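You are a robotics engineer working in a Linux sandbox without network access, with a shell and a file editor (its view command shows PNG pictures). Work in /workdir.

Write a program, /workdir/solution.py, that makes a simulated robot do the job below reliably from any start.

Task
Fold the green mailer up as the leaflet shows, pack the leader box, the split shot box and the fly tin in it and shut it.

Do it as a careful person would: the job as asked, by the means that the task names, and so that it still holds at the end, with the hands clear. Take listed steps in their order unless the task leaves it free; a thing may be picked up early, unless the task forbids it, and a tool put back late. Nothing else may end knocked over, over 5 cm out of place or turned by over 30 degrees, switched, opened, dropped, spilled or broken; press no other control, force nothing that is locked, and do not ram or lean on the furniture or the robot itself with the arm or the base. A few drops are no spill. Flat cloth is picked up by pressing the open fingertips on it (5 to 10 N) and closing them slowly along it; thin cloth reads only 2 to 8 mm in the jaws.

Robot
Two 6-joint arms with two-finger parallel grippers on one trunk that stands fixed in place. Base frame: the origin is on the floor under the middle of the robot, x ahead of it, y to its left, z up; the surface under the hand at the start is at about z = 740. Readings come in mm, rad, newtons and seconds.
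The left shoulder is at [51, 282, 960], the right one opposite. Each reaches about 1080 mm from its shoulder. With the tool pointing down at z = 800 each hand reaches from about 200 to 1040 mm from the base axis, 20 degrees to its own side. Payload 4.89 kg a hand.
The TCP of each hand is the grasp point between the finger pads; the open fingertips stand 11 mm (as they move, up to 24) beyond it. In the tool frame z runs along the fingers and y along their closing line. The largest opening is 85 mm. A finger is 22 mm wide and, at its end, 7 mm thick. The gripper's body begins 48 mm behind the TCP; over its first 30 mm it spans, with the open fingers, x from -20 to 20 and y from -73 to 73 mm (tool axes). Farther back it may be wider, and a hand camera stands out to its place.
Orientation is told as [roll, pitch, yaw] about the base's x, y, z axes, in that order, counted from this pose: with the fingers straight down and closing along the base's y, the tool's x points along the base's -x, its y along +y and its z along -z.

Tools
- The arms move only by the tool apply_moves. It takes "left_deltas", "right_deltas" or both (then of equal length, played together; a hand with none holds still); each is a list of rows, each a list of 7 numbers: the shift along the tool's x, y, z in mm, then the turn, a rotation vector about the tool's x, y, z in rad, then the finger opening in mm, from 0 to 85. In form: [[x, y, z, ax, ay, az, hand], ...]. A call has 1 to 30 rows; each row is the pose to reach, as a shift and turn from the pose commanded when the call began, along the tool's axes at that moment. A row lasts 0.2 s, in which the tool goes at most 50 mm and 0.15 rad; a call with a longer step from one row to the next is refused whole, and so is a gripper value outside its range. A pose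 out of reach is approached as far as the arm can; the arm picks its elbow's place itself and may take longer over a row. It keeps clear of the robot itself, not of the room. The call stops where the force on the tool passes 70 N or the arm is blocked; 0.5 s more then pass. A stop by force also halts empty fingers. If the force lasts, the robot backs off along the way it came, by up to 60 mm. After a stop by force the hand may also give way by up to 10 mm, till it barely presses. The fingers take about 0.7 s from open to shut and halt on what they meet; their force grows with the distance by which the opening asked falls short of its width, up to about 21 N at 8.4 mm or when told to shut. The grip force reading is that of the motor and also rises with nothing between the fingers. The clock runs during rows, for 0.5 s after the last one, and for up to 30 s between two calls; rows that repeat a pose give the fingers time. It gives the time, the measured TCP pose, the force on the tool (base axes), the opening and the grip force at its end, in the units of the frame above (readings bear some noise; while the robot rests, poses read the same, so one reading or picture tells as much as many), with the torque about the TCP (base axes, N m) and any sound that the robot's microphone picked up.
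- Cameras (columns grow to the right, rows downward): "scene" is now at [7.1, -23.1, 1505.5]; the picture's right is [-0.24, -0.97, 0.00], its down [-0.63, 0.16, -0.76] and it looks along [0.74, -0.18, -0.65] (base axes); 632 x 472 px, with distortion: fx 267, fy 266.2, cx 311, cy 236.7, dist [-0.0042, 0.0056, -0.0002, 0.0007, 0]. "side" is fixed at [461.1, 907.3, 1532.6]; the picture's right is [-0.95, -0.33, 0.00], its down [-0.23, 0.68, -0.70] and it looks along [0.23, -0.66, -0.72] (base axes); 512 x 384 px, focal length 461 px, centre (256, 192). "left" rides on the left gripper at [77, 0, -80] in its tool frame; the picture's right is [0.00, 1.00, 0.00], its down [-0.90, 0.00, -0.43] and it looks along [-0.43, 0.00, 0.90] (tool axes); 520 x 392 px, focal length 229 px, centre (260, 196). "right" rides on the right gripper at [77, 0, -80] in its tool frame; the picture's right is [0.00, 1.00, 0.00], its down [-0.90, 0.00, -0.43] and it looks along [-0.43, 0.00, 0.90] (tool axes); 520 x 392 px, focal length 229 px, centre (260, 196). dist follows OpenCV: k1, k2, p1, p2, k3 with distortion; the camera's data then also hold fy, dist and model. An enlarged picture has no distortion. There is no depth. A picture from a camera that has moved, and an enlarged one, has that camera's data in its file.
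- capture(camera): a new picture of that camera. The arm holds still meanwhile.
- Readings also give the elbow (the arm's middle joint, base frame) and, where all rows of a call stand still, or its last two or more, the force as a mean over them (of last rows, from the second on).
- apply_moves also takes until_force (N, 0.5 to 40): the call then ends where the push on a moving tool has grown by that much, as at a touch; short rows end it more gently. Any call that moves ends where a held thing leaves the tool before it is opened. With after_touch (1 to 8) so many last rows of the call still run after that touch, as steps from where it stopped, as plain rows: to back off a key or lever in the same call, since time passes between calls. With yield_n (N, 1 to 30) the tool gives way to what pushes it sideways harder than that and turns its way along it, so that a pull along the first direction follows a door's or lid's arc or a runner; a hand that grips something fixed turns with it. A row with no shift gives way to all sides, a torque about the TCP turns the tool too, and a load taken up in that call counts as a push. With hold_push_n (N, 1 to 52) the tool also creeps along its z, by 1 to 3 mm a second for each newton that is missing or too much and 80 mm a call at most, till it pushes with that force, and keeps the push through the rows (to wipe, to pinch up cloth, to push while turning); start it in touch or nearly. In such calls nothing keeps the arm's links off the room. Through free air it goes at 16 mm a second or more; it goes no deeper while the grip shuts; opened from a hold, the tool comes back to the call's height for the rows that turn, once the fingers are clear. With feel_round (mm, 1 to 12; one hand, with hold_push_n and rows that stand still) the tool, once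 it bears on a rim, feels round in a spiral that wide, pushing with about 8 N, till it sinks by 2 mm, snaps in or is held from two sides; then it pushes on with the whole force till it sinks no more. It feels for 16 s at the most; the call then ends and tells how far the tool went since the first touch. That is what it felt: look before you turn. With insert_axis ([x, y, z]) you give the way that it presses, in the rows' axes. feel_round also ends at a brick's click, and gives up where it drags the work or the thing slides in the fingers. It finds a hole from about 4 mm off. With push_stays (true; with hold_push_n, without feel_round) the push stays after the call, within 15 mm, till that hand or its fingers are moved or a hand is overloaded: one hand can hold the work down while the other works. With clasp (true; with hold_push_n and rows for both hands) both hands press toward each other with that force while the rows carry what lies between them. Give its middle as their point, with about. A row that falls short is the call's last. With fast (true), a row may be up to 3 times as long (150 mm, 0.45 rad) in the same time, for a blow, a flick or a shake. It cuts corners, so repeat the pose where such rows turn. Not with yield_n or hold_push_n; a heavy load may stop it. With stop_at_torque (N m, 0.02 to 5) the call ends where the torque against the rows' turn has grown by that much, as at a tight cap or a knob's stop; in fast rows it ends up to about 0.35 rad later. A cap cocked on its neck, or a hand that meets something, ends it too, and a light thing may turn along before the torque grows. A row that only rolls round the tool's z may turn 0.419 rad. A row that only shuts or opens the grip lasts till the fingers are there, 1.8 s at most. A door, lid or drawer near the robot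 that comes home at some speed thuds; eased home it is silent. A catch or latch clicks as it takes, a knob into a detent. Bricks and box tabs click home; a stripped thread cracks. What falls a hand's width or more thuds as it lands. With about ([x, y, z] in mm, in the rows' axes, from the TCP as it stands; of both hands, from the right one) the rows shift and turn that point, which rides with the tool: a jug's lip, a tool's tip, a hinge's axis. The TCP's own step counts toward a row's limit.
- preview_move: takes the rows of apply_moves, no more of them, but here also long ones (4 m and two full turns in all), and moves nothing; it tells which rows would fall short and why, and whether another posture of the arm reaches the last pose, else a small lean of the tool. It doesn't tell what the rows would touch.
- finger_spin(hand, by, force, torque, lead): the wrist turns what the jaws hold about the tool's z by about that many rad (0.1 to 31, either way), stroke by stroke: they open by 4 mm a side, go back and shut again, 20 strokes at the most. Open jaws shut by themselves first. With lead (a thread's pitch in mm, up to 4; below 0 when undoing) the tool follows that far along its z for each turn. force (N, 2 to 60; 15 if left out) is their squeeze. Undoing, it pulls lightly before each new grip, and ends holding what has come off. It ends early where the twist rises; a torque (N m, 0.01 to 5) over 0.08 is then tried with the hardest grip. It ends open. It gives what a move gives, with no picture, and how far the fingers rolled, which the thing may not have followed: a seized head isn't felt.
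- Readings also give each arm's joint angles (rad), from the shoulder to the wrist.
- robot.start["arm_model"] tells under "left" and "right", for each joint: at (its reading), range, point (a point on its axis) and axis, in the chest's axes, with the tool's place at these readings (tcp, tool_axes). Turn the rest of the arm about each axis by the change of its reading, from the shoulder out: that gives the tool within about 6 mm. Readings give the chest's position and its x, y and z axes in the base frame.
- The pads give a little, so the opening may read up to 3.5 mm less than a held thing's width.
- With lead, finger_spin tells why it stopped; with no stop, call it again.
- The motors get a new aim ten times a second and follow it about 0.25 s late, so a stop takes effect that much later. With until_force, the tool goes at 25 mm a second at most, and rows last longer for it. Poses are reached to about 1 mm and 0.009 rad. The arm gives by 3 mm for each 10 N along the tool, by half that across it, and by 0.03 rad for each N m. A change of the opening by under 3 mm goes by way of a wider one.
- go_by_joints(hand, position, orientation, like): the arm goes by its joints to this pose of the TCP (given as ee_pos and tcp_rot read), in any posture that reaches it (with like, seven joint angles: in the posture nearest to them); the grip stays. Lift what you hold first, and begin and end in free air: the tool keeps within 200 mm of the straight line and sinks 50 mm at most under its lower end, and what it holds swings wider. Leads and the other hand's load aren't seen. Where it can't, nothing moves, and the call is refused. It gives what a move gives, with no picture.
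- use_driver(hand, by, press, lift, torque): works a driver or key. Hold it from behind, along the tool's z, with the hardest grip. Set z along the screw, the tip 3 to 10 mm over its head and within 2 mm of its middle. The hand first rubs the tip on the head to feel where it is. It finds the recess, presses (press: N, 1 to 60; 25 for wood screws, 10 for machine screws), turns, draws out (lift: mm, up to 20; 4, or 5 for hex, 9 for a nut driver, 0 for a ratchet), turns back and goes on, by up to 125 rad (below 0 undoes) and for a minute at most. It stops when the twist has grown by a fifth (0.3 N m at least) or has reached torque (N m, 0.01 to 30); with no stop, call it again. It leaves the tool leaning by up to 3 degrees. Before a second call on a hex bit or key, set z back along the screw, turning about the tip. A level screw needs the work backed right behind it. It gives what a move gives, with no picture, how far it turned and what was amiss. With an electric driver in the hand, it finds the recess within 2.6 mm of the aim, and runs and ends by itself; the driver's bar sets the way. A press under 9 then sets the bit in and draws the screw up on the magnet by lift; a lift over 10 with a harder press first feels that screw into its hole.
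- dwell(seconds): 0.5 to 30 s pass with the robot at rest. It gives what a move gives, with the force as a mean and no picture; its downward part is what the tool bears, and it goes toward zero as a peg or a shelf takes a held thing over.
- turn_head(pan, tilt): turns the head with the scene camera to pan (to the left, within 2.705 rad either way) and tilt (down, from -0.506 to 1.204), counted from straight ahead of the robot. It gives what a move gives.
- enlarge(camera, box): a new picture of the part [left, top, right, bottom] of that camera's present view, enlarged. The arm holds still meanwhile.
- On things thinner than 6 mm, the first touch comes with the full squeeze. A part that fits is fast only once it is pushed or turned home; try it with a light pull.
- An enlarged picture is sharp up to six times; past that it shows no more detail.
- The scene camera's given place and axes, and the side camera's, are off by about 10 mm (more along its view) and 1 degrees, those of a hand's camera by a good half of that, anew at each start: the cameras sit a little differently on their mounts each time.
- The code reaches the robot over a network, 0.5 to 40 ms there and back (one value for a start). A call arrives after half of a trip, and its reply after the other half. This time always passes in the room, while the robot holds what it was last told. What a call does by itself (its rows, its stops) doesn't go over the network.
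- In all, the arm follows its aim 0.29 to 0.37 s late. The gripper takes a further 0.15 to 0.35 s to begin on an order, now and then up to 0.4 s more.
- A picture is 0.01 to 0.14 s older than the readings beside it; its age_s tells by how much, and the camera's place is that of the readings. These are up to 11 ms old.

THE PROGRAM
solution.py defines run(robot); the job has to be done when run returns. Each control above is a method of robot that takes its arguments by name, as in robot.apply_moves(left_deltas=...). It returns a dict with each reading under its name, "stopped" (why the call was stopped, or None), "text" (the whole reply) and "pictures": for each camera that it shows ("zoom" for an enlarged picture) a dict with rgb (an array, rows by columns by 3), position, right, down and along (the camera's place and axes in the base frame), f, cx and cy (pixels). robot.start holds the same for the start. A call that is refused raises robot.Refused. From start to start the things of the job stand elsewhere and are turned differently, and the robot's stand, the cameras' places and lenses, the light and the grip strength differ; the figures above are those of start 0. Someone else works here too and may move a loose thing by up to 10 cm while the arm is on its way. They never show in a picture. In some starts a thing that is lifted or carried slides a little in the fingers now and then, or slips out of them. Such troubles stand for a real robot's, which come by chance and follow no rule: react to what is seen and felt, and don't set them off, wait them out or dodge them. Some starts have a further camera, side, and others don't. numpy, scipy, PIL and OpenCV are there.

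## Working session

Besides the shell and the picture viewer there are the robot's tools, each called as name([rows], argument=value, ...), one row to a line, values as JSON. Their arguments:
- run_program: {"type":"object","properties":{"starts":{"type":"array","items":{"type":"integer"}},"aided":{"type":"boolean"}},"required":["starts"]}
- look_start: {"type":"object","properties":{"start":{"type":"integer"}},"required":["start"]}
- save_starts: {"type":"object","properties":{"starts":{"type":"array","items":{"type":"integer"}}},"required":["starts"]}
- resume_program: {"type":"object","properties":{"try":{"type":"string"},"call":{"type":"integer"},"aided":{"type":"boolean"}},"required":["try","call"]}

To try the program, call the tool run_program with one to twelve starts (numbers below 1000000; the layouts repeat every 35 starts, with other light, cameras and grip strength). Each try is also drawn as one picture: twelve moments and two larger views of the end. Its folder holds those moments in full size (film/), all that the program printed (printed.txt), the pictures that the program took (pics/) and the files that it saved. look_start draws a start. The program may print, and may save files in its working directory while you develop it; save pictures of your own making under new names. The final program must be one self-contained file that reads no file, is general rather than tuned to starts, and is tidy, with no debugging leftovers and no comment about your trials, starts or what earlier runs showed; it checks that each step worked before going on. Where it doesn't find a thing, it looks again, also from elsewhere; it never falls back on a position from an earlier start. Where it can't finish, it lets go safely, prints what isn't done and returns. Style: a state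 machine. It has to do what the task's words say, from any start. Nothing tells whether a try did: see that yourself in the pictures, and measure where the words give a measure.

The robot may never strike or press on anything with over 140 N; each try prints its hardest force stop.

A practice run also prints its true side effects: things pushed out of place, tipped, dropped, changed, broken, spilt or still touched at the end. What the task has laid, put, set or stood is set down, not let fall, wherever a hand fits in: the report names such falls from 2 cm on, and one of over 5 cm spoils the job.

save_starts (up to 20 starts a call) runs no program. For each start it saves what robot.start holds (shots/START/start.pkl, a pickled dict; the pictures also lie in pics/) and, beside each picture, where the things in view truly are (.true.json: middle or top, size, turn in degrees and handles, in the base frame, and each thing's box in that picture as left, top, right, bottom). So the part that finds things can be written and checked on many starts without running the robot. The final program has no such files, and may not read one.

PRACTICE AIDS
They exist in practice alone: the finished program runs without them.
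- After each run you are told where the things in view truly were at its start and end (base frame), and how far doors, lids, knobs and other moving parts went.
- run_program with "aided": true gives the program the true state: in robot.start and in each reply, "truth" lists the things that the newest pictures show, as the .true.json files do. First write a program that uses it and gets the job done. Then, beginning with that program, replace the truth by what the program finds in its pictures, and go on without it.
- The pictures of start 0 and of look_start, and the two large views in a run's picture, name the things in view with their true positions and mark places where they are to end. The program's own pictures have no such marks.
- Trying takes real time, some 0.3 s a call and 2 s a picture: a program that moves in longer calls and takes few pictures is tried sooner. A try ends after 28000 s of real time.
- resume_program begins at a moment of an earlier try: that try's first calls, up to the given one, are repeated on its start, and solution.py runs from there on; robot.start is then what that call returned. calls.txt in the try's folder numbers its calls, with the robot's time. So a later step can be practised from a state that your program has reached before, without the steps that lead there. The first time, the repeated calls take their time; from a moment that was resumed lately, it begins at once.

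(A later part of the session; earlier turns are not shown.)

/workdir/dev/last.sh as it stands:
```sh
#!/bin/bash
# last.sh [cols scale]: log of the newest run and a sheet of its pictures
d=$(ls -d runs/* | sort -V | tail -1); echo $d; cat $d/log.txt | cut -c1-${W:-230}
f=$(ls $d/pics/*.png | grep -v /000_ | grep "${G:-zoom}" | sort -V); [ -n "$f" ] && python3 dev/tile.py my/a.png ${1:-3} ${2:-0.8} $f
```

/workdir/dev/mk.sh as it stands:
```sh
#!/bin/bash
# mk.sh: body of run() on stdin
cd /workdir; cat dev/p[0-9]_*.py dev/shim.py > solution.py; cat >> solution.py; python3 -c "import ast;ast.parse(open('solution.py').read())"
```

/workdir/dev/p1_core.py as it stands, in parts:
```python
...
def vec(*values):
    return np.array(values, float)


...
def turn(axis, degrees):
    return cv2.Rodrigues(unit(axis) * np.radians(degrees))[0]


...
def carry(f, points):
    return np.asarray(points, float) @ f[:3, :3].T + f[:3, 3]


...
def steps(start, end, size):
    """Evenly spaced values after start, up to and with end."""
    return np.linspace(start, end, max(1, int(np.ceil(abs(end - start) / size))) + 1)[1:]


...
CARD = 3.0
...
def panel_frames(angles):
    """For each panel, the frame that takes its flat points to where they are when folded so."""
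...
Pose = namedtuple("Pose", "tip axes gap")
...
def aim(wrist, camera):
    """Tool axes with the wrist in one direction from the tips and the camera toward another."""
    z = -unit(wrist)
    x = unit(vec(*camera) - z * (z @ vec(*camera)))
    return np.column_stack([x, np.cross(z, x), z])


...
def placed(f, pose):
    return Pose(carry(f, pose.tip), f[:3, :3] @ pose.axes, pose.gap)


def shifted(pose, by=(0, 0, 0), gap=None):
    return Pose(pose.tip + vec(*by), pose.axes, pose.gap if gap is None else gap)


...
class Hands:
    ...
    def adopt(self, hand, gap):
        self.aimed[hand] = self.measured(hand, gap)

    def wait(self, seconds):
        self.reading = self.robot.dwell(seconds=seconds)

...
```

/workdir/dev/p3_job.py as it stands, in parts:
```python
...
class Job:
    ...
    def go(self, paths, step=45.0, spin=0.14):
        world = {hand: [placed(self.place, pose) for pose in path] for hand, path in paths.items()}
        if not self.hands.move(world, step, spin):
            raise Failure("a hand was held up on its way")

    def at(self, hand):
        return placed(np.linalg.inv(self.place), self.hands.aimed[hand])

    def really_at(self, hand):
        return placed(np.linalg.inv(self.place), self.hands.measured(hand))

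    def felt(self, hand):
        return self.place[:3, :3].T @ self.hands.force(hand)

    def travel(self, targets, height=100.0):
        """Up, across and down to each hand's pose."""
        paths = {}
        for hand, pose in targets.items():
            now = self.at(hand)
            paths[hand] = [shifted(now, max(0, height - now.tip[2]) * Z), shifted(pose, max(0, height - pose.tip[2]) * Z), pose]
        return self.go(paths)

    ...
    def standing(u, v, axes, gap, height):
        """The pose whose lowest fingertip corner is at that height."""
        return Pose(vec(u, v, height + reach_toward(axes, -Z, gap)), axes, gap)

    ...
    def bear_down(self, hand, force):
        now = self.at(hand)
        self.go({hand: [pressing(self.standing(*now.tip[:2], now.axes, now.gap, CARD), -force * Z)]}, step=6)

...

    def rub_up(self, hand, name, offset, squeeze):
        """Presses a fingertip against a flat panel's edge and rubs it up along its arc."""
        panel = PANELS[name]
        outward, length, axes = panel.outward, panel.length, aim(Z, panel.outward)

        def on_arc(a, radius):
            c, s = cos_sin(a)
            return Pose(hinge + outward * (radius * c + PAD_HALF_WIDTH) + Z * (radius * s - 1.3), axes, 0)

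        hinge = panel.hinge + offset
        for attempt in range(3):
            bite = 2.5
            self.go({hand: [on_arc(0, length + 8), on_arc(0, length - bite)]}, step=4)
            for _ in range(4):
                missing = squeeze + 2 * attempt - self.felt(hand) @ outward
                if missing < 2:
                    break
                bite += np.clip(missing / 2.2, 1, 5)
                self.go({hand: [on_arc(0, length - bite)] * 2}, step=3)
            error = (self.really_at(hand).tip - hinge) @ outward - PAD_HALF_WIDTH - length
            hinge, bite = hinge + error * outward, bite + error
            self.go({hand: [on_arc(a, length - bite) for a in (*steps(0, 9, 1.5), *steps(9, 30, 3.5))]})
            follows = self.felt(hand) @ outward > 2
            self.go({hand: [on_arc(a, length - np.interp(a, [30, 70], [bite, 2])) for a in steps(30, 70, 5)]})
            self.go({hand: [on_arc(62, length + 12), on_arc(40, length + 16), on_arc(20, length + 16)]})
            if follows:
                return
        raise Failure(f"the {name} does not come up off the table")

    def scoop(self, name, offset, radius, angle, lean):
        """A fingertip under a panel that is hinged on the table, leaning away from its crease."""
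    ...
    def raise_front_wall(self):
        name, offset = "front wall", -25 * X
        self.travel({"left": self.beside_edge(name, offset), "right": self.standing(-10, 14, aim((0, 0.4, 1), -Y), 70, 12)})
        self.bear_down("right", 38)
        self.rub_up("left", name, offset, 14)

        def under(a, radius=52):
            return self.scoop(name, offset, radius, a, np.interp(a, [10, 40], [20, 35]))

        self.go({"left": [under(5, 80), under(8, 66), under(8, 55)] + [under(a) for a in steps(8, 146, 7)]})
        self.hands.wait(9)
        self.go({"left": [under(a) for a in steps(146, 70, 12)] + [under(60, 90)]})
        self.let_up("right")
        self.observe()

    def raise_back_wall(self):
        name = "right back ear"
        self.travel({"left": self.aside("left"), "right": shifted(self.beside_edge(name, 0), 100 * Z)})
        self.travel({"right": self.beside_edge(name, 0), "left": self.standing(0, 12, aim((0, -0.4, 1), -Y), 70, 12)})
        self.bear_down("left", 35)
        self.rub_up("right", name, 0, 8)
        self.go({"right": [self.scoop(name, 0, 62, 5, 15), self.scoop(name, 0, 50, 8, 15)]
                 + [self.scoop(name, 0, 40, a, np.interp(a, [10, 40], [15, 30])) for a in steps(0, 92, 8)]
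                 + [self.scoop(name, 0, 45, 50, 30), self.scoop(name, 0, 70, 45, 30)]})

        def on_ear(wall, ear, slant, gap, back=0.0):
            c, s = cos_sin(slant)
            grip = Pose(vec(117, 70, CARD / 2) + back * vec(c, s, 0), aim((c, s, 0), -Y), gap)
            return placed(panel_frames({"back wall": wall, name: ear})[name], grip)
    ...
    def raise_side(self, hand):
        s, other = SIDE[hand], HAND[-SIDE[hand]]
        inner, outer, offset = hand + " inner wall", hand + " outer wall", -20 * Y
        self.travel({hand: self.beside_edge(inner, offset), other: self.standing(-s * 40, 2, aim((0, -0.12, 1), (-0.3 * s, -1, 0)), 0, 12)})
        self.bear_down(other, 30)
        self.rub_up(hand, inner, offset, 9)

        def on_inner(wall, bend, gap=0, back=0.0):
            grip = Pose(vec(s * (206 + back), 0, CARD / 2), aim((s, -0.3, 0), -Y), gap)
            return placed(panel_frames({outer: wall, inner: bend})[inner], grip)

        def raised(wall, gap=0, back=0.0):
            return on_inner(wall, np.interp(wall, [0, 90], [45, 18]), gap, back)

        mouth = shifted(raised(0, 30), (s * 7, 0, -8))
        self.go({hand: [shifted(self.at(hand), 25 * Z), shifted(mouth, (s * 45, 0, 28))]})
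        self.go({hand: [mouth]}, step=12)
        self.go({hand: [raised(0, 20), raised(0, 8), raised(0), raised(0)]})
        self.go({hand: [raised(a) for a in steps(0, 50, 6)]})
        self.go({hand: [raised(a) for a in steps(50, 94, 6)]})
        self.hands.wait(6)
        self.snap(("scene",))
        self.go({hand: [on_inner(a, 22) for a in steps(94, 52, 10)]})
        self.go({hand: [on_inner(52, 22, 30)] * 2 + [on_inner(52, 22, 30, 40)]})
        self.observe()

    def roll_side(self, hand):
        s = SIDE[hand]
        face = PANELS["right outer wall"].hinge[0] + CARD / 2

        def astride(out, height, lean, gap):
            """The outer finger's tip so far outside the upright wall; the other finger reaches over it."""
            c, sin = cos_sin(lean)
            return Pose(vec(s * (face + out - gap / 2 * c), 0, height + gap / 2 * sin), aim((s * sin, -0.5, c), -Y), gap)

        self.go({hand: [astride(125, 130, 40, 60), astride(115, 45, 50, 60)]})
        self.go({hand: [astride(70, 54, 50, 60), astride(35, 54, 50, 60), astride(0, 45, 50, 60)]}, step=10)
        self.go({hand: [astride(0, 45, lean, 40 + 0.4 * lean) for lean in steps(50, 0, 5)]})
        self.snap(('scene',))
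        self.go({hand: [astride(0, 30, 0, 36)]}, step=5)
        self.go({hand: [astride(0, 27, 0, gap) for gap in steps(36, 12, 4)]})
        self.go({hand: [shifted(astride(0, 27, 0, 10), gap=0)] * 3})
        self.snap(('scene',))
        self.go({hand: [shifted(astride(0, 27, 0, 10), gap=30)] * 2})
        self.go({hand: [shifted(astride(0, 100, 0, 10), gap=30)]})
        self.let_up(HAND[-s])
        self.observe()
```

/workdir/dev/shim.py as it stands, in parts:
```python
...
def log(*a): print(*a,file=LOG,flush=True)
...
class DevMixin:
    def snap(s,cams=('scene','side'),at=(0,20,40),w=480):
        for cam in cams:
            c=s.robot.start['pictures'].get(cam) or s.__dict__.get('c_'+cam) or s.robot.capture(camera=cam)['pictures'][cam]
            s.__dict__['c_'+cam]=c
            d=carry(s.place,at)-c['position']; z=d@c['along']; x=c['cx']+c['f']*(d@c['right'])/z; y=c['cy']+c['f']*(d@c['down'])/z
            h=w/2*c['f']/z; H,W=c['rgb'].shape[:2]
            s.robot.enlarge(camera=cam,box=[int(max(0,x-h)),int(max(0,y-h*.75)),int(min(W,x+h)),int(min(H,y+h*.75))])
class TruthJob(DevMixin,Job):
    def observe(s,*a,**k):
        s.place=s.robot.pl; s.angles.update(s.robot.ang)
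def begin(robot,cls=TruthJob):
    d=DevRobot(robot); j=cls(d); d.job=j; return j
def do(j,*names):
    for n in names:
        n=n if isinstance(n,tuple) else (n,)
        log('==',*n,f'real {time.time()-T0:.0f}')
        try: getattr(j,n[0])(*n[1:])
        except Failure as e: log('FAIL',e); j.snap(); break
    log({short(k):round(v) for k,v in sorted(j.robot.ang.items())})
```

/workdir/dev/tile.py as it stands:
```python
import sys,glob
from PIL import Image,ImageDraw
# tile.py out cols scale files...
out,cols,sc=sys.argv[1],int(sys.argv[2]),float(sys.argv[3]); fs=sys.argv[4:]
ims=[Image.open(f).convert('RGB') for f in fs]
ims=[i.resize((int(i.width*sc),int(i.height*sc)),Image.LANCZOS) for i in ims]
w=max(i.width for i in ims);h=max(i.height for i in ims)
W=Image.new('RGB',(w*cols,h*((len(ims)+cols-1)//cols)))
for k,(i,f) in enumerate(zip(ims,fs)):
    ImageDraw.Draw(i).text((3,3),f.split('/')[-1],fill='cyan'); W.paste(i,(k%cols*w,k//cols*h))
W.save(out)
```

View /workdir/my/a.png

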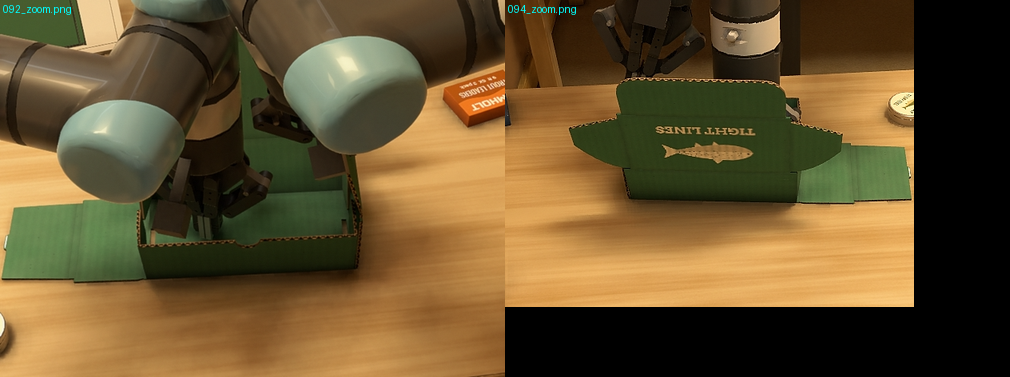

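```bash
cd /workdir; python3 - <<'E'
s=open('dev/p3_job.py').read()
s=s.replace("return on_inner(wall, np.interp(wall, [0, 90], [45, 18]), gap, back)","return on_inner(wall, np.interp(wall, [0, 90], [45, 2]), gap, -min(wall / 20, 2))").replace("def raised(wall, gap=0, back=0.0):","def raised(wall, gap=0):")
s=s.replace("on_inner(a, 22) for a in steps(94, 52, 10)","raised(a) for a in steps(94, 52, 10)")
s=s.replace("self.standing(-s * 40, 2, aim((0, -0.12, 1), (-0.3 * s, -1, 0)), 0, 12)","self.standing(-s * 35, 2, aim((-0.08 * s, -0.1, 1), (-0.3 * s, -1, 0)), 0, 12)")
open('dev/p3_job.py','w').write(s)
E
dev/mk.sh <<'E'
def run(robot):
    j=begin(robot); j.observe()
    do(j,('raise_side','right'),('roll_side','right'),('snap',('scene',),(60,0,30),250))
E
```

```text
(no output)
```

resume_program(try="014_start16", call=52, aided=true)

```text
start 16: the program ran to its end; ended at 226 s after 28 calls; force stops 0; side effects: none; picture: runs/017_start16/film.png
truly, at the start (base frame, mm): green mailer middle [701.0, -79.0, 741.0], turned -95.0 degrees; leader box middle [863.0, -352.0, 748.0], turned 107.0 degrees; green mailer inside top [705.0, -79.0, 743.0], turned -95.0 degrees; split shot box middle [573.0, -371.0, 748.0], turned -164.0 degrees; fly tin middle [615.0, 174.0, 749.0], turned -50.0 degrees; green mailer right inner wall middle [682.0, -277.0, 741.0], turned to -0.0 degrees (shut 90.0, open 0.0); green mailer right wall top middle [685.0, -243.0, 741.0], turned to -0.0 degrees (shut 90.0, open 0.0); green mailer right outer wall middle [688.0, -208.0, 741.0], turned to -0.0 degrees (shut 90.0, open 0.0); green mailer right front ear middle [608.0, -188.0, 741.0], turned to -0.0 degrees (shut 90.0, open 0.0); green mailer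 left inner wall middle [720.0, 119.0, 741.0], turned to -0.0 degrees (shut 90.0, open 0.0); green mailer left front ear middle [631.0, 46.0, 741.0], turned to -0.0 degrees (shut 90.0, open 0.0); green mailer left wall top middle [716.0, 85.0, 741.0], turned to -0.0 degrees (shut 90.0, open 0.0); green mailer left outer wall middle [713.0, 51.0, 741.0], turned to -0.0 degrees (shut 90.0, open 0.0); green mailer right back ear middle [771.0, -203.0, 741.0], turned to 0.0 degrees (shut 90.0, open 0.0); green mailer left back ear middle [793.0, 31.0, 741.0], turned to 0.0 degrees (shut 90.0, open 0.0); green mailer front wall middle [618.0, -71.0, 741.0], turned to 0.0 degrees (shut 90.0, open 0.0)
truly, at the end (base frame, mm): green mailer middle [708.0, -76.0, 741.0], turned -96.0 degrees; leader box middle [863.0, -352.0, 748.0], turned 107.0 degrees; green mailer inside top [711.0, -76.0, 743.0], turned -96.0 degrees; split shot box middle [573.0, -371.0, 748.0], turned -164.0 degrees; fly tin middle [615.0, 174.0, 749.0], turned -50.0 degrees; green mailer right inner wall middle [697.0, -186.0, 813.0], turned to 71.9 degrees (shut 90.0, open 0.0); green mailer front wall middle [649.0, -70.0, 772.0], turned to 76.3 degrees (shut 90.0, open 0.0); green mailer left front ear middle [680.0, 24.0, 776.0], turned to 86.6 degrees (shut 90.0, open 0.0); green mailer back wall middle [767.0, -81.0, 772.0], turned to 75.8 degrees (shut 90.0, open 0.0); green mailer left back ear middle [754.0, 18.0, 776.0], turned to 84.3 degrees (shut 90.0, open 0.0); green mailer right wall top middle [694.0, -212.0, 795.0], turned to 26.2 degrees (shut 90.0, open 0.0); green mailer right front ear middle [662.0, -168.0, 776.0], turned to 86.8 degrees (shut 90.0, open 0.0); green mailer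 right lid wing middle [776.0, -193.0, 851.0], turned to -0.0 degrees (shut 90.0, open 0.0); green mailer right back ear middle [735.0, -178.0, 776.0], turned to 80.1 degrees (shut 90.0, open 0.0); green mailer right outer wall middle [696.0, -192.0, 767.0], turned to 52.9 degrees (shut 90.0, open 0.0); green mailer left outer wall middle [720.0, 54.0, 742.0], turned to 0.4 degrees (shut 90.0, open 0.0)
truly, parts that move: green mailer right inner wall turns from 90 (shut) to 0 (open) degrees: -0 at the start, -0.1 to 130.4 on the way, 71.9 at the end; green mailer right wall top turns from 90 (shut) to 0 (open) degrees: -0 at the start, -2.6 to 55.3 on the way, 26.2 at the end; green mailer right outer wall turns from 90 (shut) to 0 (open) degrees: -0 at the start, -0.1 to 92.9 on the way, 52.9 at the end; green mailer right front ear turns from 90 (shut) to 0 (open) degrees: -0 at the start, -0 to 101.2 on the way, 86.8 at the end; green mailer left inner wall turns from 90 (shut) to 0 (open) degrees: -0 at the start, -0.1 to -0 on the way, -0.1 at the end; green mailer left front ear turns from 90 (shut) to 0 (open) degrees: -0 at the start, -0 to 86.6 on the way, 86.6 at the end; green mailer left wall top turns from 90 (shut) to 0 (open) degrees: -0 at the start, -0 to 0.1 on the way, 0.1 at the end; green mailer left outer wall turns from 90 (shut) to 0 (open) degrees: -0 at the start, -0 to 0.4 on the way, 0.4 at the end
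```

```bash
cd /workdir; dev/last.sh 2 0.8 | tail -n +11
```

```text
 9 t195 fL(-2,-4,26) R(193,-0,27.4)g3 fR(-5,-2,0) | riw=40 row=1 rwt=3
 10 t197 fL(1,-3,25) R(153,0,89.2)g3 | riw=20 row=51 rwt=0
 11 t200 fL(0,-3,25) R(91,0,106.1)g3 fR(3,1,-1) | rbe=100 rfe=101 riw=6 row=93 rwt=-3
 12 t206 fL(1,-4,26) fR(3,2,-1) | M=(708,-76,-96,0) rbe=101
 15 t208 fL(-1,-3,26) R(152,1,90.6)g3 | rbe=80 rfe=87 riw=20 row=53 rwt=-1
 16 t209 fL(0,-5,25) R(160,2,132.4)g30 | row=51 rwt=0
== roll_side right real 57
 17 t211 fL(-1,-3,26) R(196,-1,69.6)g60 | 
 18 t214 fL(1,-3,25) R(82,0,66.5)g61 fR(2,1,0) | B=75 rbe=100 rfe=100 riw=54 row=93 rwt=12
 19 t217 fL(1,-3,26) R(80,1,44.7)g40 | rbe=90 rfe=90 riw=121 row=90 rwt=10
 21 t219 fL(1,-3,25) R(81,1,29.4)g37 fR(-2,-1,-0) | riw=130 rwt=14
 22 t220 fL(-0,-3,24) R(91,1,27.9)g16 fR(-8,1,1) | riw=124 rwt=44
 23 t222 fL(-0,-2,24) R(95,1,27.7)g10 fR(-0,2,2) | B=76 riw=123 rwt=55
 25 t224 fL(-0,-3,24) R(94,-0,27.0)g31 fR(-2,-2,2) | riw=120 rwt=44
 26 t225 fL(-0,-2,25) R(93,-0,98.2)g31 | rbe=80 rfe=87 riw=72 row=53 rwt=26
 27 t226 L(-35,1,13.8)g0 | 
== snap ('scene',) (60, 0, 30) 250 real 87
{'B': 76, 'F': 76, 'lbe': 84, 'lfe': 87, 'liw': 0, 'llw': 0, 'low': 0, 'lwt': 0, 'lid': 0, 'rbe': 80, 'rfe': 87, 'riw': 72, 'rlw': 0, 'row': 53, 'rwt': 26}
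```

View /workdir/my/a.png

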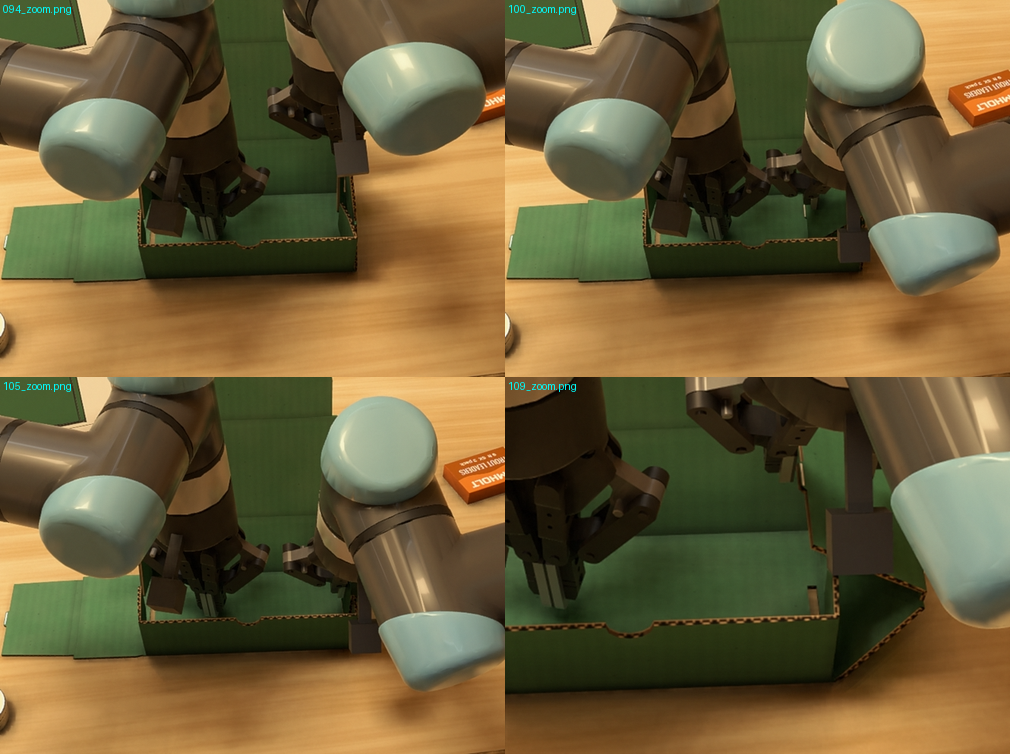

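```bash
cd /workdir; dev/mk.sh <<'E'
def run(robot):
    j=begin(robot); j.observe()
    j.hands.aimed['right']=shifted(j.hands.aimed['right'],gap=0); j.hands.aimed['left']=shifted(j.hands.aimed['left'],gap=0)
    j.bear_down('left',30)
    p=j.at('right')
    for d in (3,6,9,12,16,20): j.go({'right':[shifted(p,-d*Z)]*2})
    j.snap(('scene',),(60,0,30),250)
    p=j.really_at('right')
    j.go({'right':[shifted(p,gap=30)]*3})
    j.go({'right':[shifted(p,(0,-30,80),gap=30),shifted(p,(90,-30,80),gap=30)]})
    j.snap(('scene',),(60,0,30),200)
E
```

```text
(no output)
```

resume_program(try="017_start16", call=75, aided=true)

```text
start 16: the program ran to its end; ended at 233 s after 12 calls; force stops 0; side effects: order box is still touched; picture: runs/018_start16/film.png
truly, at the start (base frame, mm): green mailer middle [701.0, -79.0, 741.0], turned -95.0 degrees; leader box middle [863.0, -352.0, 748.0], turned 107.0 degrees; green mailer inside top [705.0, -79.0, 743.0], turned -95.0 degrees; split shot box middle [573.0, -371.0, 748.0], turned -164.0 degrees; fly tin middle [615.0, 174.0, 749.0], turned -50.0 degrees; green mailer right inner wall middle [682.0, -277.0, 741.0], turned to -0.0 degrees (shut 90.0, open 0.0); green mailer right wall top middle [685.0, -243.0, 741.0], turned to -0.0 degrees (shut 90.0, open 0.0); green mailer right outer wall middle [688.0, -208.0, 741.0], turned to -0.0 degrees (shut 90.0, open 0.0); green mailer right front ear middle [608.0, -188.0, 741.0], turned to -0.0 degrees (shut 90.0, open 0.0); green mailer left inner wall middle [720.0, 119.0, 741.0], turned to -0.0 degrees (shut 90.0, open 0.0); green mailer left front ear middle [631.0, 46.0, 741.0], turned to -0.0 degrees (shut 90.0, open 0.0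); green mailer left wall top middle [716.0, 85.0, 741.0], turned to -0.0 degrees (shut 90.0, open 0.0); green mailer left outer wall middle [713.0, 51.0, 741.0], turned to -0.0 degrees (shut 90.0, open 0.0); green mailer right back ear middle [771.0, -203.0, 741.0], turned to 0.0 degrees (shut 90.0, open 0.0); green mailer left back ear middle [793.0, 31.0, 741.0], turned to 0.0 degrees (shut 90.0, open 0.0); green mailer front wall middle [618.0, -71.0, 741.0], turned to 0.0 degrees (shut 90.0, open 0.0)
truly, at the end (base frame, mm): green mailer middle [708.0, -76.0, 741.0], turned -96.0 degrees; leader box middle [863.0, -352.0, 748.0], turned 107.0 degrees; green mailer inside top [712.0, -76.0, 743.0], turned -96.0 degrees; split shot box middle [573.0, -371.0, 748.0], turned -164.0 degrees; fly tin middle [615.0, 174.0, 749.0], turned -50.0 degrees; green mailer front wall middle [650.0, -70.0, 772.0], turned to 77.2 degrees (shut 90.0, open 0.0); green mailer back wall middle [767.0, -82.0, 772.0], turned to 77.0 degrees (shut 90.0, open 0.0); green mailer left front ear middle [682.0, 23.0, 776.0], turned to 86.6 degrees (shut 90.0, open 0.0); green mailer left back ear middle [754.0, 17.0, 776.0], turned to 84.3 degrees (shut 90.0, open 0.0); green mailer right wall top middle [695.0, -212.0, 795.0], turned to 30.6 degrees (shut 90.0, open 0.0); green mailer left outer wall middle [721.0, 53.0, 742.0], turned to 0.2 degrees (shut 90.0, open 0.0); green mailer right inner wall middle [697.0, -184.0, 811.0], turned to 71.9 degrees (shut 90.0, open 0.0); green mailer lid middle [785.0, -84.0, 852.0], turned to -0.0 degrees (shut 90.0, open 0.0); green mailer right front ear middle [663.0, -168.0, 776.0], turned to 86.2 degrees (shut 90.0, open 0.0); green mailer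 right outer wall middle [697.0, -193.0, 767.0], turned to 53.0 degrees (shut 90.0, open 0.0); green mailer left wall top middle [724.0, 88.0, 742.0], turned to 0.0 degrees (shut 90.0, open 0.0)
truly, parts that move: green mailer right inner wall turns from 90 (shut) to 0 (open) degrees: -0 at the start, -0.1 to 130.4 on the way, 71.9 at the end; green mailer right wall top turns from 90 (shut) to 0 (open) degrees: -0 at the start, -2.6 to 57.7 on the way, 30.6 at the end; green mailer right outer wall turns from 90 (shut) to 0 (open) degrees: -0 at the start, -0.1 to 92.9 on the way, 53 at the end; green mailer right front ear turns from 90 (shut) to 0 (open) degrees: -0 at the start, -0 to 101.2 on the way, 86.2 at the end; green mailer left inner wall turns from 90 (shut) to 0 (open) degrees: -0 at the start, -0.1 to -0 on the way, -0.1 at the end; green mailer left front ear turns from 90 (shut) to 0 (open) degrees: -0 at the start, -0 to 86.6 on the way, 86.6 at the end; green mailer left wall top turns from 90 (shut) to 0 (open) degrees: -0 at the start, -0 to 0.1 on the way, 0 at the end; green mailer left outer wall turns from 90 (shut) to 0 (open) degrees: -0 at the start, -0 to 0.2 on the way, 0.2 at the end
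```

```bash
cd /workdir; dev/last.sh 2 0.8
```

```text
runs/018_start16
 1 t224 L(-33,2,3.7)g0 fL(-3,-11,50) fR(1,4,1) | B=76 F=76 M=(708,-76,-96,0) lbe=84 lfe=87 rbe=90 rfe=90 riw=123 row=90 rwt=56
 2 t224 fL(-4,-9,50) R(95,1,27.8)g9 fR(1,3,8) | 
 3 t226 fL(-3,-9,49) R(95,1,27.8)g9 fR(5,1,13) | 
 4 t227 fL(-2,-10,52) R(95,1,27.8)g9 fR(6,-0,21) | F=77 riw=122 rwt=57
 5 t228 fL(-2,-10,51) R(95,1,27.6)g9 fR(3,-2,25) | 
 6 t229 fL(-2,-9,51) R(95,2,26.1)g9 fR(4,-4,33) | B=77 rwt=58
 7 t230 fL(-3,-8,51) R(95,2,22.4)g9 fR(4,-4,32) | 
 10 t231 fL(-3,-10,52) R(95,1,20.9)g30 fR(-2,-1,-1) | riw=119 rwt=47
 11 t233 fL(-4,-10,52) R(185,-31,99.4)g30 | rfe=86 riw=72 row=53 rwt=31
```

```bash
cd /workdir; cat >> dev/shim.py <<'E'
def dump(j,*keys):
    inv=np.linalg.inv(j.robot.pl)
    for t in j.robot.last['truth']:
        if any(k in t['name'] for k in keys): log('   ',t['name'][13:],t.get('now'),*(f"{k}{carry(inv,np.ravel(t[k])[:3])}" for k in ('centre','pivot','handles') if k in t))
def peek(j,hand,at,frm,camera=(0,0,1),w=120):
    """look with a hand camera from frm toward at"""
    at,frm=vec(*at),vec(*frm); A=aim(frm-at,camera)@turn(Y,25.5)
    j.travel({hand:Pose(frm-A@vec(77,0,-80-10.8),A,85)},130)
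    c=j.robot.capture(camera=hand)['pictures'][hand]; d=carry(j.place,at)-c['position']; z=d@c['along']; x=c['cx']+c['f']*(d@c['right'])/z; y=c['cy']+c['f']*(d@c['down'])/z; h=w/2*c['f']/z
    j.robot.enlarge(camera=hand,box=[int(x-h),int(y-h*.75),int(x+h),int(y+h*.75)])
def regrip(j,**gaps):
    for h,g in gaps.items(): j.hands.adopt(h,g)
E
dev/mk.sh <<'E'
def run(robot):
    j=begin(robot); j.observe(); regrip(j,left=0,right=0)
    dump(j,'right'); log(robot.start['right_finger_gap'])
    j.go({'left':[shifted(j.at('left'),40*Z)]})
    peek(j,'left',(90,-10,35),(-60,-60,190),camera=(0,-1,0.2),w=130)
    dump(j,'right')
E
```

```text
(no output)
```

resume_program(try="017_start16", call=75, aided=true)

```text
start 16: the program ran to its end; ended at 226 s after 4 calls; force stops 0; side effects: order box right side is still touched; order box right inner is still touched; picture: runs/019_start16/film.png
truly, at the start (base frame, mm): green mailer middle [701.0, -79.0, 741.0], turned -95.0 degrees; leader box middle [863.0, -352.0, 748.0], turned 107.0 degrees; green mailer inside top [705.0, -79.0, 743.0], turned -95.0 degrees; split shot box middle [573.0, -371.0, 748.0], turned -164.0 degrees; fly tin middle [615.0, 174.0, 749.0], turned -50.0 degrees; green mailer right inner wall middle [682.0, -277.0, 741.0], turned to -0.0 degrees (shut 90.0, open 0.0); green mailer right wall top middle [685.0, -243.0, 741.0], turned to -0.0 degrees (shut 90.0, open 0.0); green mailer right outer wall middle [688.0, -208.0, 741.0], turned to -0.0 degrees (shut 90.0, open 0.0); green mailer right front ear middle [608.0, -188.0, 741.0], turned to -0.0 degrees (shut 90.0, open 0.0); green mailer left inner wall middle [720.0, 119.0, 741.0], turned to -0.0 degrees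 (shut 90.0, open 0.0); green mailer left front ear middle [631.0, 46.0, 741.0], turned to -0.0 degrees (shut 90.0, open 0.0); green mailer left wall top middle [716.0, 85.0, 741.0], turned to -0.0 degrees (shut 90.0, open 0.0); green mailer left outer wall middle [713.0, 51.0, 741.0], turned to -0.0 degrees (shut 90.0, open 0.0); green mailer right back ear middle [771.0, -203.0, 741.0], turned to 0.0 degrees (shut 90.0, open 0.0); green mailer left back ear middle [793.0, 31.0, 741.0], turned to 0.0 degrees (shut 90.0, open 0.0); green mailer front wall middle [618.0, -71.0, 741.0], turned to 0.0 degrees (shut 90.0, open 0.0)
truly, at the end (base frame, mm): green mailer middle [707.0, -75.0, 742.0], turned -96.0 degrees; leader box middle [863.0, -352.0, 748.0], turned 107.0 degrees; green mailer inside top [711.0, -76.0, 743.0], turned -96.0 degrees; split shot box middle [573.0, -371.0, 748.0], turned -164.0 degrees; fly tin middle [615.0, 174.0, 749.0], turned -50.0 degrees; green mailer right inner wall middle [698.0, -167.0, 778.0], turned to 122.8 degrees (shut 90.0, open 0.0); green mailer right outer wall middle [698.0, -173.0, 773.0], turned to 90.4 degrees (shut 90.0, open 0.0); green mailer right wall top middle [698.0, -170.0, 806.0], turned to 56.2 degrees (shut 90.0, open 0.0); green mailer right front ear middle [662.0, -166.0, 776.0], turned to 89.9 degrees (shut 90.0, open 0.0); green mailer right back ear middle [735.0, -174.0, 776.0], turned to 89.9 degrees (shut 90.0, open 0.0); green mailer lid middle [786.0, -83.0, 851.0], turned to -0.0 degrees (shut 90.0, open 0.0); green mailer front wall middle [649.0, -70.0, 772.0], turned to 76.6 degrees (shut 90.0, open 0.0); green mailer back wall middle [766.0, -81.0, 772.0], turned to 76.2 degrees (shut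 90.0, open 0.0); green mailer right lid wing middle [775.0, -193.0, 851.0], turned to -0.0 degrees (shut 90.0, open 0.0); green mailer left back ear middle [754.0, 18.0, 777.0], turned to 84.3 degrees (shut 90.0, open 0.0); green mailer tuck flap middle [804.0, -85.0, 927.0], turned to -0.0 degrees (shut 90.0, open 0.0)
truly, parts that move: green mailer right inner wall turns from 90 (shut) to 0 (open) degrees: -0 at the start, -0 to 123.3 on the way, 122.8 at the end; green mailer right wall top turns from 90 (shut) to 0 (open) degrees: -0 at the start, -0 to 56.2 on the way, 56.2 at the end; green mailer right outer wall turns from 90 (shut) to 0 (open) degrees: -0 at the start, -0 to 90.4 on the way, 90.4 at the end; green mailer right front ear turns from 90 (shut) to 0 (open) degrees: -0 at the start, -0 to 89.9 on the way, 89.9 at the end; green mailer left inner wall turns from 90 (shut) to 0 (open) degrees: -0 at the start, -0 to -0 on the way, -0 at the end; green mailer left front ear turns from 90 (shut) to 0 (open) degrees: -0 at the start, -0 to 86.6 on the way, 86.6 at the end; green mailer left wall top turns from 90 (shut) to 0 (open) degrees: -0 at the start, -0 to -0 on the way, -0 at the end; green mailer left outer wall turns from 90 (shut) to 0 (open) degrees: -0 at the start, -0 to -0 on the way, 0 at the end
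```

```bash
cd /workdir; dev/last.sh 2 1.3
```

```text
runs/019_start16
    right inner wall 123.3 centre[91.5  0.3 38. ] pivot[92.4  0.4 68. ] handles[91.5  0.3 14. ]
    right outer wall 90.4 centre[98.5  0.  33. ] pivot[98.5  0.   1. ]
    right wall top 55.3 centre[94.5 -0.4 66. ] pivot[97.5 -0.1 64. ]
    right front ear 89.9 centre[ 95.1 -36.5  36. ] pivot[ 95.3 -59.6  33. ] handles[ 95.4 -19.4  36. ]
    right lid wing -0.0 centre[109.8  79.5 111. ] pivot[ 86.7  79.3 109. ] handles[132.7  81.7 120. ]
9.8
 1 t223 L(-34,-0,28.7)g0 fR(1,-0,3) | B=76 F=76 M=(707,-76,-96,0) lbe=84 lfe=87 rfe=90 riw=123 row=90 rwt=56
 2 t226 L(9,-6,97.8)g85 fR(1,-1,3) | F=77 M=(707,-75,-96,0)
 3 capture | rbe=90
    right inner wall 122.8 centre[92.1 -0.3 38. ] pivot[92.1 -0.3 68. ] handles[92.1 -0.3 14. ]
    right outer wall 90.4 centre[98.1  0.2 33. ] pivot[98.1  0.2  1. ]
    right wall top 56.2 centre[95.1 -0.1 66. ] pivot[98.1  0.2 64. ]
    right front ear 89.9 centre[ 94.7 -36.3  36. ] pivot[ 95.  -59.4  33. ] handles[ 95.  -19.2  36. ]
    right back ear 89.9 centre[95.4 37.2 36. ] pivot[95.2 59.3 33. ] handles[95.2 19.1 36. ]
    right lid wing -0.0 centre[110.3  78.9 111. ] pivot[ 87.2  78.6 110. ] handles[133.2  81.1 120. ]
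```

View /workdir/my/a.png

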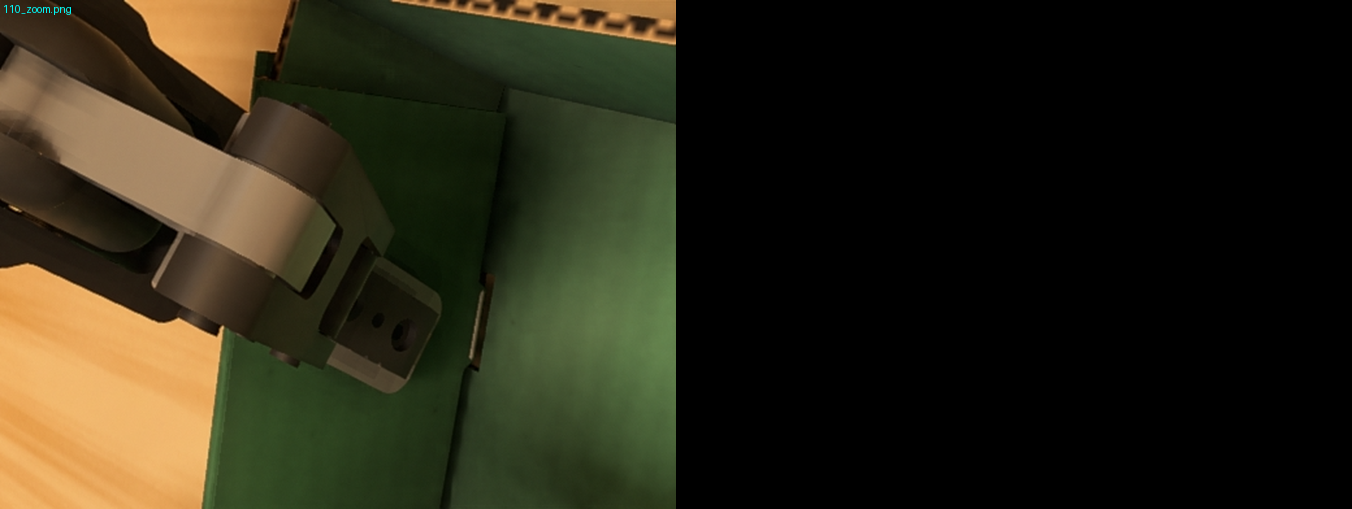

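```bash
cd /workdir; python3 - <<'E'
s=open('dev/p3_job.py').read()
a=s.index("        def on_inner("); b=s.index("    def roll_side")
s=s[:a]+'''        def on_inner(bends, gap=0, back=0.0):
            grip = Pose(vec(s * (206 + back), 0, CARD / 2), aim((s, -0.3, 0), -Y), gap)
            return placed(panel_frames(dict(zip((outer, hand + " wall top", inner), bends)))[inner], grip)

        def bend(start, end):
            self.go({hand: [on_inner(bends, 0, -1.5) for bends in np.linspace(start, end, 13)[1:]]})

        mouth = shifted(on_inner((0, 0, 45), 30), (s * 7, 0, -8))
        self.go({hand: [shifted(self.at(hand), 25 * Z), shifted(mouth, (s * 45, 0, 28))]})
        self.go({hand: [mouth]}, step=12)
        self.go({hand: [on_inner((0, 0, 45), gap) for gap in (20, 8, 0, 0)]})
        bend((0, 0, 45), (-3, 60, 0))
        bend((-3, 60, 0), (-4, 112, -8))
        self.hands.wait(6)
        bend((-4, 112, -8), (50, 45, 0))
        bend((50, 45, 0), (91, 10, -5))
        self.hands.wait(2)
        bend((91, 10, -5), (50, 35, 5))
        self.go({hand: [on_inner((50, 35, 5), 30)] * 2 + [on_inner((50, 35, 5), 30, 40)]})
        self.observe()

'''+s[b:]
s=s.replace("        self.snap(('scene',))\n        self.go({hand: [astride(0, 30","        self.go({hand: [astride(0, 30").replace("        self.snap(('scene',))\n        self.go({hand: [shifted(astride(0, 27","        self.go({hand: [shifted(astride(0, 27")
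open('dev/p3_job.py','w').write(s)
E
dev/mk.sh <<'E'
def run(robot):
    j=begin(robot); j.observe()
    do(j,('raise_side','right'),('roll_side','right'),('snap',('scene',),(60,0,30),250))
E
```

```text
(no output)
```

resume_program(try="014_start16", call=52, aided=true)

```text
start 16: the program ran to its end; ended at 239 s after 28 calls; force stops 0; side effects: none; picture: runs/020_start16/film.png
truly, at the start (base frame, mm): green mailer middle [701.0, -79.0, 741.0], turned -95.0 degrees; leader box middle [863.0, -352.0, 748.0], turned 107.0 degrees; green mailer inside top [705.0, -79.0, 743.0], turned -95.0 degrees; split shot box middle [573.0, -371.0, 748.0], turned -164.0 degrees; fly tin middle [615.0, 174.0, 749.0], turned -50.0 degrees; green mailer right inner wall middle [682.0, -277.0, 741.0], turned to -0.0 degrees (shut 90.0, open 0.0); green mailer right wall top middle [685.0, -243.0, 741.0], turned to -0.0 degrees (shut 90.0, open 0.0); green mailer right outer wall middle [688.0, -208.0, 741.0], turned to -0.0 degrees (shut 90.0, open 0.0); green mailer right front ear middle [608.0, -188.0, 741.0], turned to -0.0 degrees (shut 90.0, open 0.0); green mailer left inner wall middle [720.0, 119.0, 741.0], turned to -0.0 degrees (shut 90.0, open 0.0); green mailer left front ear middle [631.0, 46.0, 741.0], turned to -0.0 degrees (shut 90.0, open 0.0); green mailer left wall top middle [716.0, 85.0, 741.0], turned to -0.0 degrees (shut 90.0, open 0.0); green mailer left outer wall middle [713.0, 51.0, 741.0], turned to -0.0 degrees (shut 90.0, open 0.0); green mailer right back ear middle [771.0, -203.0, 741.0], turned to 0.0 degrees (shut 90.0, open 0.0); green mailer left back ear middle [793.0, 31.0, 741.0], turned to 0.0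 degrees (shut 90.0, open 0.0); green mailer front wall middle [618.0, -71.0, 741.0], turned to 0.0 degrees (shut 90.0, open 0.0)
truly, at the end (base frame, mm): green mailer middle [708.0, -75.0, 741.0], turned -96.0 degrees; leader box middle [863.0, -352.0, 748.0], turned 107.0 degrees; green mailer inside top [712.0, -75.0, 743.0], turned -96.0 degrees; split shot box middle [573.0, -371.0, 748.0], turned -164.0 degrees; fly tin middle [615.0, 174.0, 749.0], turned -50.0 degrees; green mailer right inner wall middle [697.0, -187.0, 813.0], turned to 72.2 degrees (shut 90.0, open 0.0); green mailer front wall middle [650.0, -69.0, 772.0], turned to 76.2 degrees (shut 90.0, open 0.0); green mailer back wall middle [767.0, -81.0, 772.0], turned to 75.9 degrees (shut 90.0, open 0.0); green mailer left front ear middle [681.0, 25.0, 776.0], turned to 86.5 degrees (shut 90.0, open 0.0); green mailer left back ear middle [755.0, 18.0, 776.0], turned to 84.2 degrees (shut 90.0, open 0.0); green mailer right wall top middle [694.0, -213.0, 794.0], turned to 25.8 degrees (shut 90.0, open 0.0); green mailer right front ear middle [662.0, -167.0, 776.0], turned to 86.5 degrees (shut 90.0, open 0.0); green mailer right lid wing middle [776.0, -192.0, 851.0], turned to -0.0 degrees (shut 90.0, open 0.0); green mailer right back ear middle [735.0, -177.0, 776.0], turned to 80.1 degrees (shut 90.0, open 0.0); green mailer right outer wall middle [696.0, -192.0, 766.0], turned to 51.3 degrees (shut 90.0, open 0.0); green mailer left outer wall middle [721.0, 55.0, 742.0], turned to 0.1 degrees (shut 90.0, open 0.0)
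truly, parts that move: green mailer right inner wall turns from 90 (shut) to 0 (open) degrees: -0 at the start, -0.1 to 130.5 on the way, 72.2 at the end; green mailer right wall top turns from 90 (shut) to 0 (open) degrees: -0 at the start, -2.5 to 55.7 on the way, 25.8 at the end; green mailer right outer wall turns from 90 (shut) to 0 (open) degrees: -0 at the start, -0.1 to 91.8 on the way, 51.3 at the end; green mailer right front ear turns from 90 (shut) to 0 (open) degrees: -0 at the start, -0 to 96.5 on the way, 86.5 at the end; green mailer left inner wall turns from 90 (shut) to 0 (open) degrees: -0 at the start, -0.1 to -0 on the way, -0.1 at the end; green mailer left front ear turns from 90 (shut) to 0 (open) degrees: -0 at the start, -0 to 86.6 on the way, 86.5 at the end; green mailer left wall top turns from 90 (shut) to 0 (open) degrees: -0 at the start, -0 to 0.1 on the way, 0.1 at the end; green mailer left outer wall turns from 90 (shut) to 0 (open) degrees: -0 at the start, -0 to 0.1 on the way, 0.1 at the end
```

```bash
cd /workdir; dev/last.sh 2 0.8 | tail -n +11
```

```text
 9 t195 fL(1,-5,26) R(193,-0,27.7)g3 fR(-5,-2,0) | M=(707,-76,-96,0) riw=40 row=1 rwt=4
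 10 t198 fL(-0,-4,25) R(187,1,34.3)g3 fR(6,1,0) | M=(708,-76,-95,0) riw=48 row=2 rwt=7
 11 t201 fL(-4,-3,25) R(158,1,39.3)g3 fR(15,1,2) | M=(708,-74,-95,0) lfe=86 riw=87 rwt=14
 12 t207 fL(-7,-3,25) fR(14,1,1) | M=(709,-73,-95,0) riw=88 rwt=12
 13 t210 fL(-7,-3,25) R(136,1,91.4)g3 fR(-1,-1,-3) | M=(709,-73,-96,0) riw=42 row=52 rwt=1
 14 t214 fL(-4,-2,26) R(92,0,106.5)g3 fR(3,1,-2) | M=(708,-74,-96,0) rbe=90 rfe=90 riw=8 row=90 rwt=-2
 15 t216 fL(-5,-3,26) fR(3,1,-0) | rbe=91 rfe=91
 16 t219 fL(-3,-3,26) R(138,0,93.7)g3 fR(-5,1,-6) | rbe=80 rfe=87 riw=34 row=54 rwt=1
 17 t221 fL(-3,-2,26) R(138,1,134.6)g30 | 
== roll_side right real 77
 18 t223 fL(-3,-4,27) R(196,1,67.3)g60 | M=(708,-75,-96,0) row=47
 19 t226 fL(-3,-2,25) R(82,0,68.1)g60 fR(4,0,2) | rbe=96 rfe=96 riw=58 row=92 rwt=7
 20 t230 fL(-3,-2,25) R(79,0,44.7)g42 | B=75 rbe=89 rfe=89 riw=121 row=89 rwt=9
 21 t232 fL(-3,-2,25) R(82,-0,30.1)g37 fR(-2,-1,1) | rbe=90 rfe=90 riw=130 row=90 rwt=14
 22 t234 fL(-2,-3,25) R(92,0,27.6)g17 fR(-7,-1,2) | B=76 riw=124 rwt=44
 23 t236 fL(-2,-2,24) R(95,0,26.8)g9 fR(1,1,3) | M=(709,-75,-96,0) riw=123 rwt=56
 24 t237 fL(-3,-3,24) R(94,0,26.7)g30 fR(-2,1,2) | riw=120 rwt=43
 25 t238 fL(-2,-1,25) R(95,1,97.5)g30 | rbe=80 rfe=86 riw=72 row=51 rwt=26
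 26 t239 L(-31,2,14.9)g0 | M=(708,-75,-96,0)
== snap ('scene',) (60, 0, 30) 250 real 109
{'B': 76, 'F': 76, 'lbe': 84, 'lfe': 86, 'liw': 0, 'llw': 0, 'low': 0, 'lwt': 0, 'lid': 0, 'rbe': 80, 'rfe': 86, 'riw': 72, 'rlw': 0, 'row': 51, 'rwt': 26}
```

```bash
cd /workdir
python3 - <<'E'
s=open('dev/p3_job.py').read()
s=s.replace("def rub_up(self, hand, name, offset, squeeze):","def rub_up(self, hand, name, offset, squeeze, angle):")
a=s.index("            self.go({hand: [on_arc(a, length - bite) for a in (*steps(0, 9"); b=s.index("            if follows")
s=s[:a]+'''            self.go({hand: [on_arc(a, length - bite) for a in (*steps(0, 9, 1.5), *steps(9, 30, 3.5))]})
            follows = self.felt(hand) @ outward > 2
            self.go({hand: [on_arc(a, length - np.interp(a, [30, 70], [bite, 2])) for a in steps(30, angle, 5)]})
            self.go({hand: [on_arc(angle - 8, length + 12)] + [on_arc(a, length + 16) for a in steps(angle - 8, 20, 20)]})
'''+s[b:]
s=s.replace('name, offset, 14)','name, offset, 14, 60)').replace('name, 0, 8)','name, 0, 8, 60)').replace("self.rub_up(hand, inner, offset, 9)\n",'''self.rub_up(hand, inner, offset, 8, 38)
        top = hand + " wall top"
        self.go({hand: [self.scoop(inner, offset, r, a, lean) for r, a, lean in ((78, 5, 17), (64, 5, 17), (58, 6, 18), (54, 11, 28))]})
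        self.go({hand: [self.scoop(top, offset, 22, 25, 28)]}, step=8)
        self.go({hand: [self.scoop(top, offset, 22, a, 28) for a in steps(25, 60, 6)]})
        self.go({hand: [self.scoop(top, offset, 22, a, 28) for a in steps(60, 90, 6)]})
        self.go({hand: [self.scoop(top, offset, 30, 25, 28), self.scoop(top, offset, 85, 12, 28)]}, step=20)
''')
a=s.index("        mouth = shifted(on_inner"); b=s.index("    def roll_side")
s=s[:a]+'''        mouth = on_inner((0, 32, 10), 30)
        self.go({hand: [shifted(self.at(hand), 35 * Z), on_inner((0, 32, 10), 30, 50)]})
        self.go({hand: [mouth]}, step=12)
        self.go({hand: [on_inner((0, 35, 10), gap) for gap in (20, 8, 0, 0)]})
        bend((0, 35, 10), (50, 25, 10))
        bend((50, 25, 10), (91, 2, 2))
        self.hands.wait(2)
        bend((91, 2, 2), (48, 35, 10))
        self.go({hand: [on_inner((48, 35, 10), 30)] * 2 + [on_inner((48, 35, 10), 30, 40)]})
        self.observe()

'''+s[b:]
s=s.replace('(outer, hand + " wall top", inner)','(outer, top, inner)')
open('dev/p3_job.py','w').write(s)
E
dev/mk.sh <<'E'
def run(robot):
    j=begin(robot); j.observe()
    do(j,('raise_side','right'),('roll_side','right'),('snap',('scene',),(60,0,30),250))
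E
```

```text
(no output)
```

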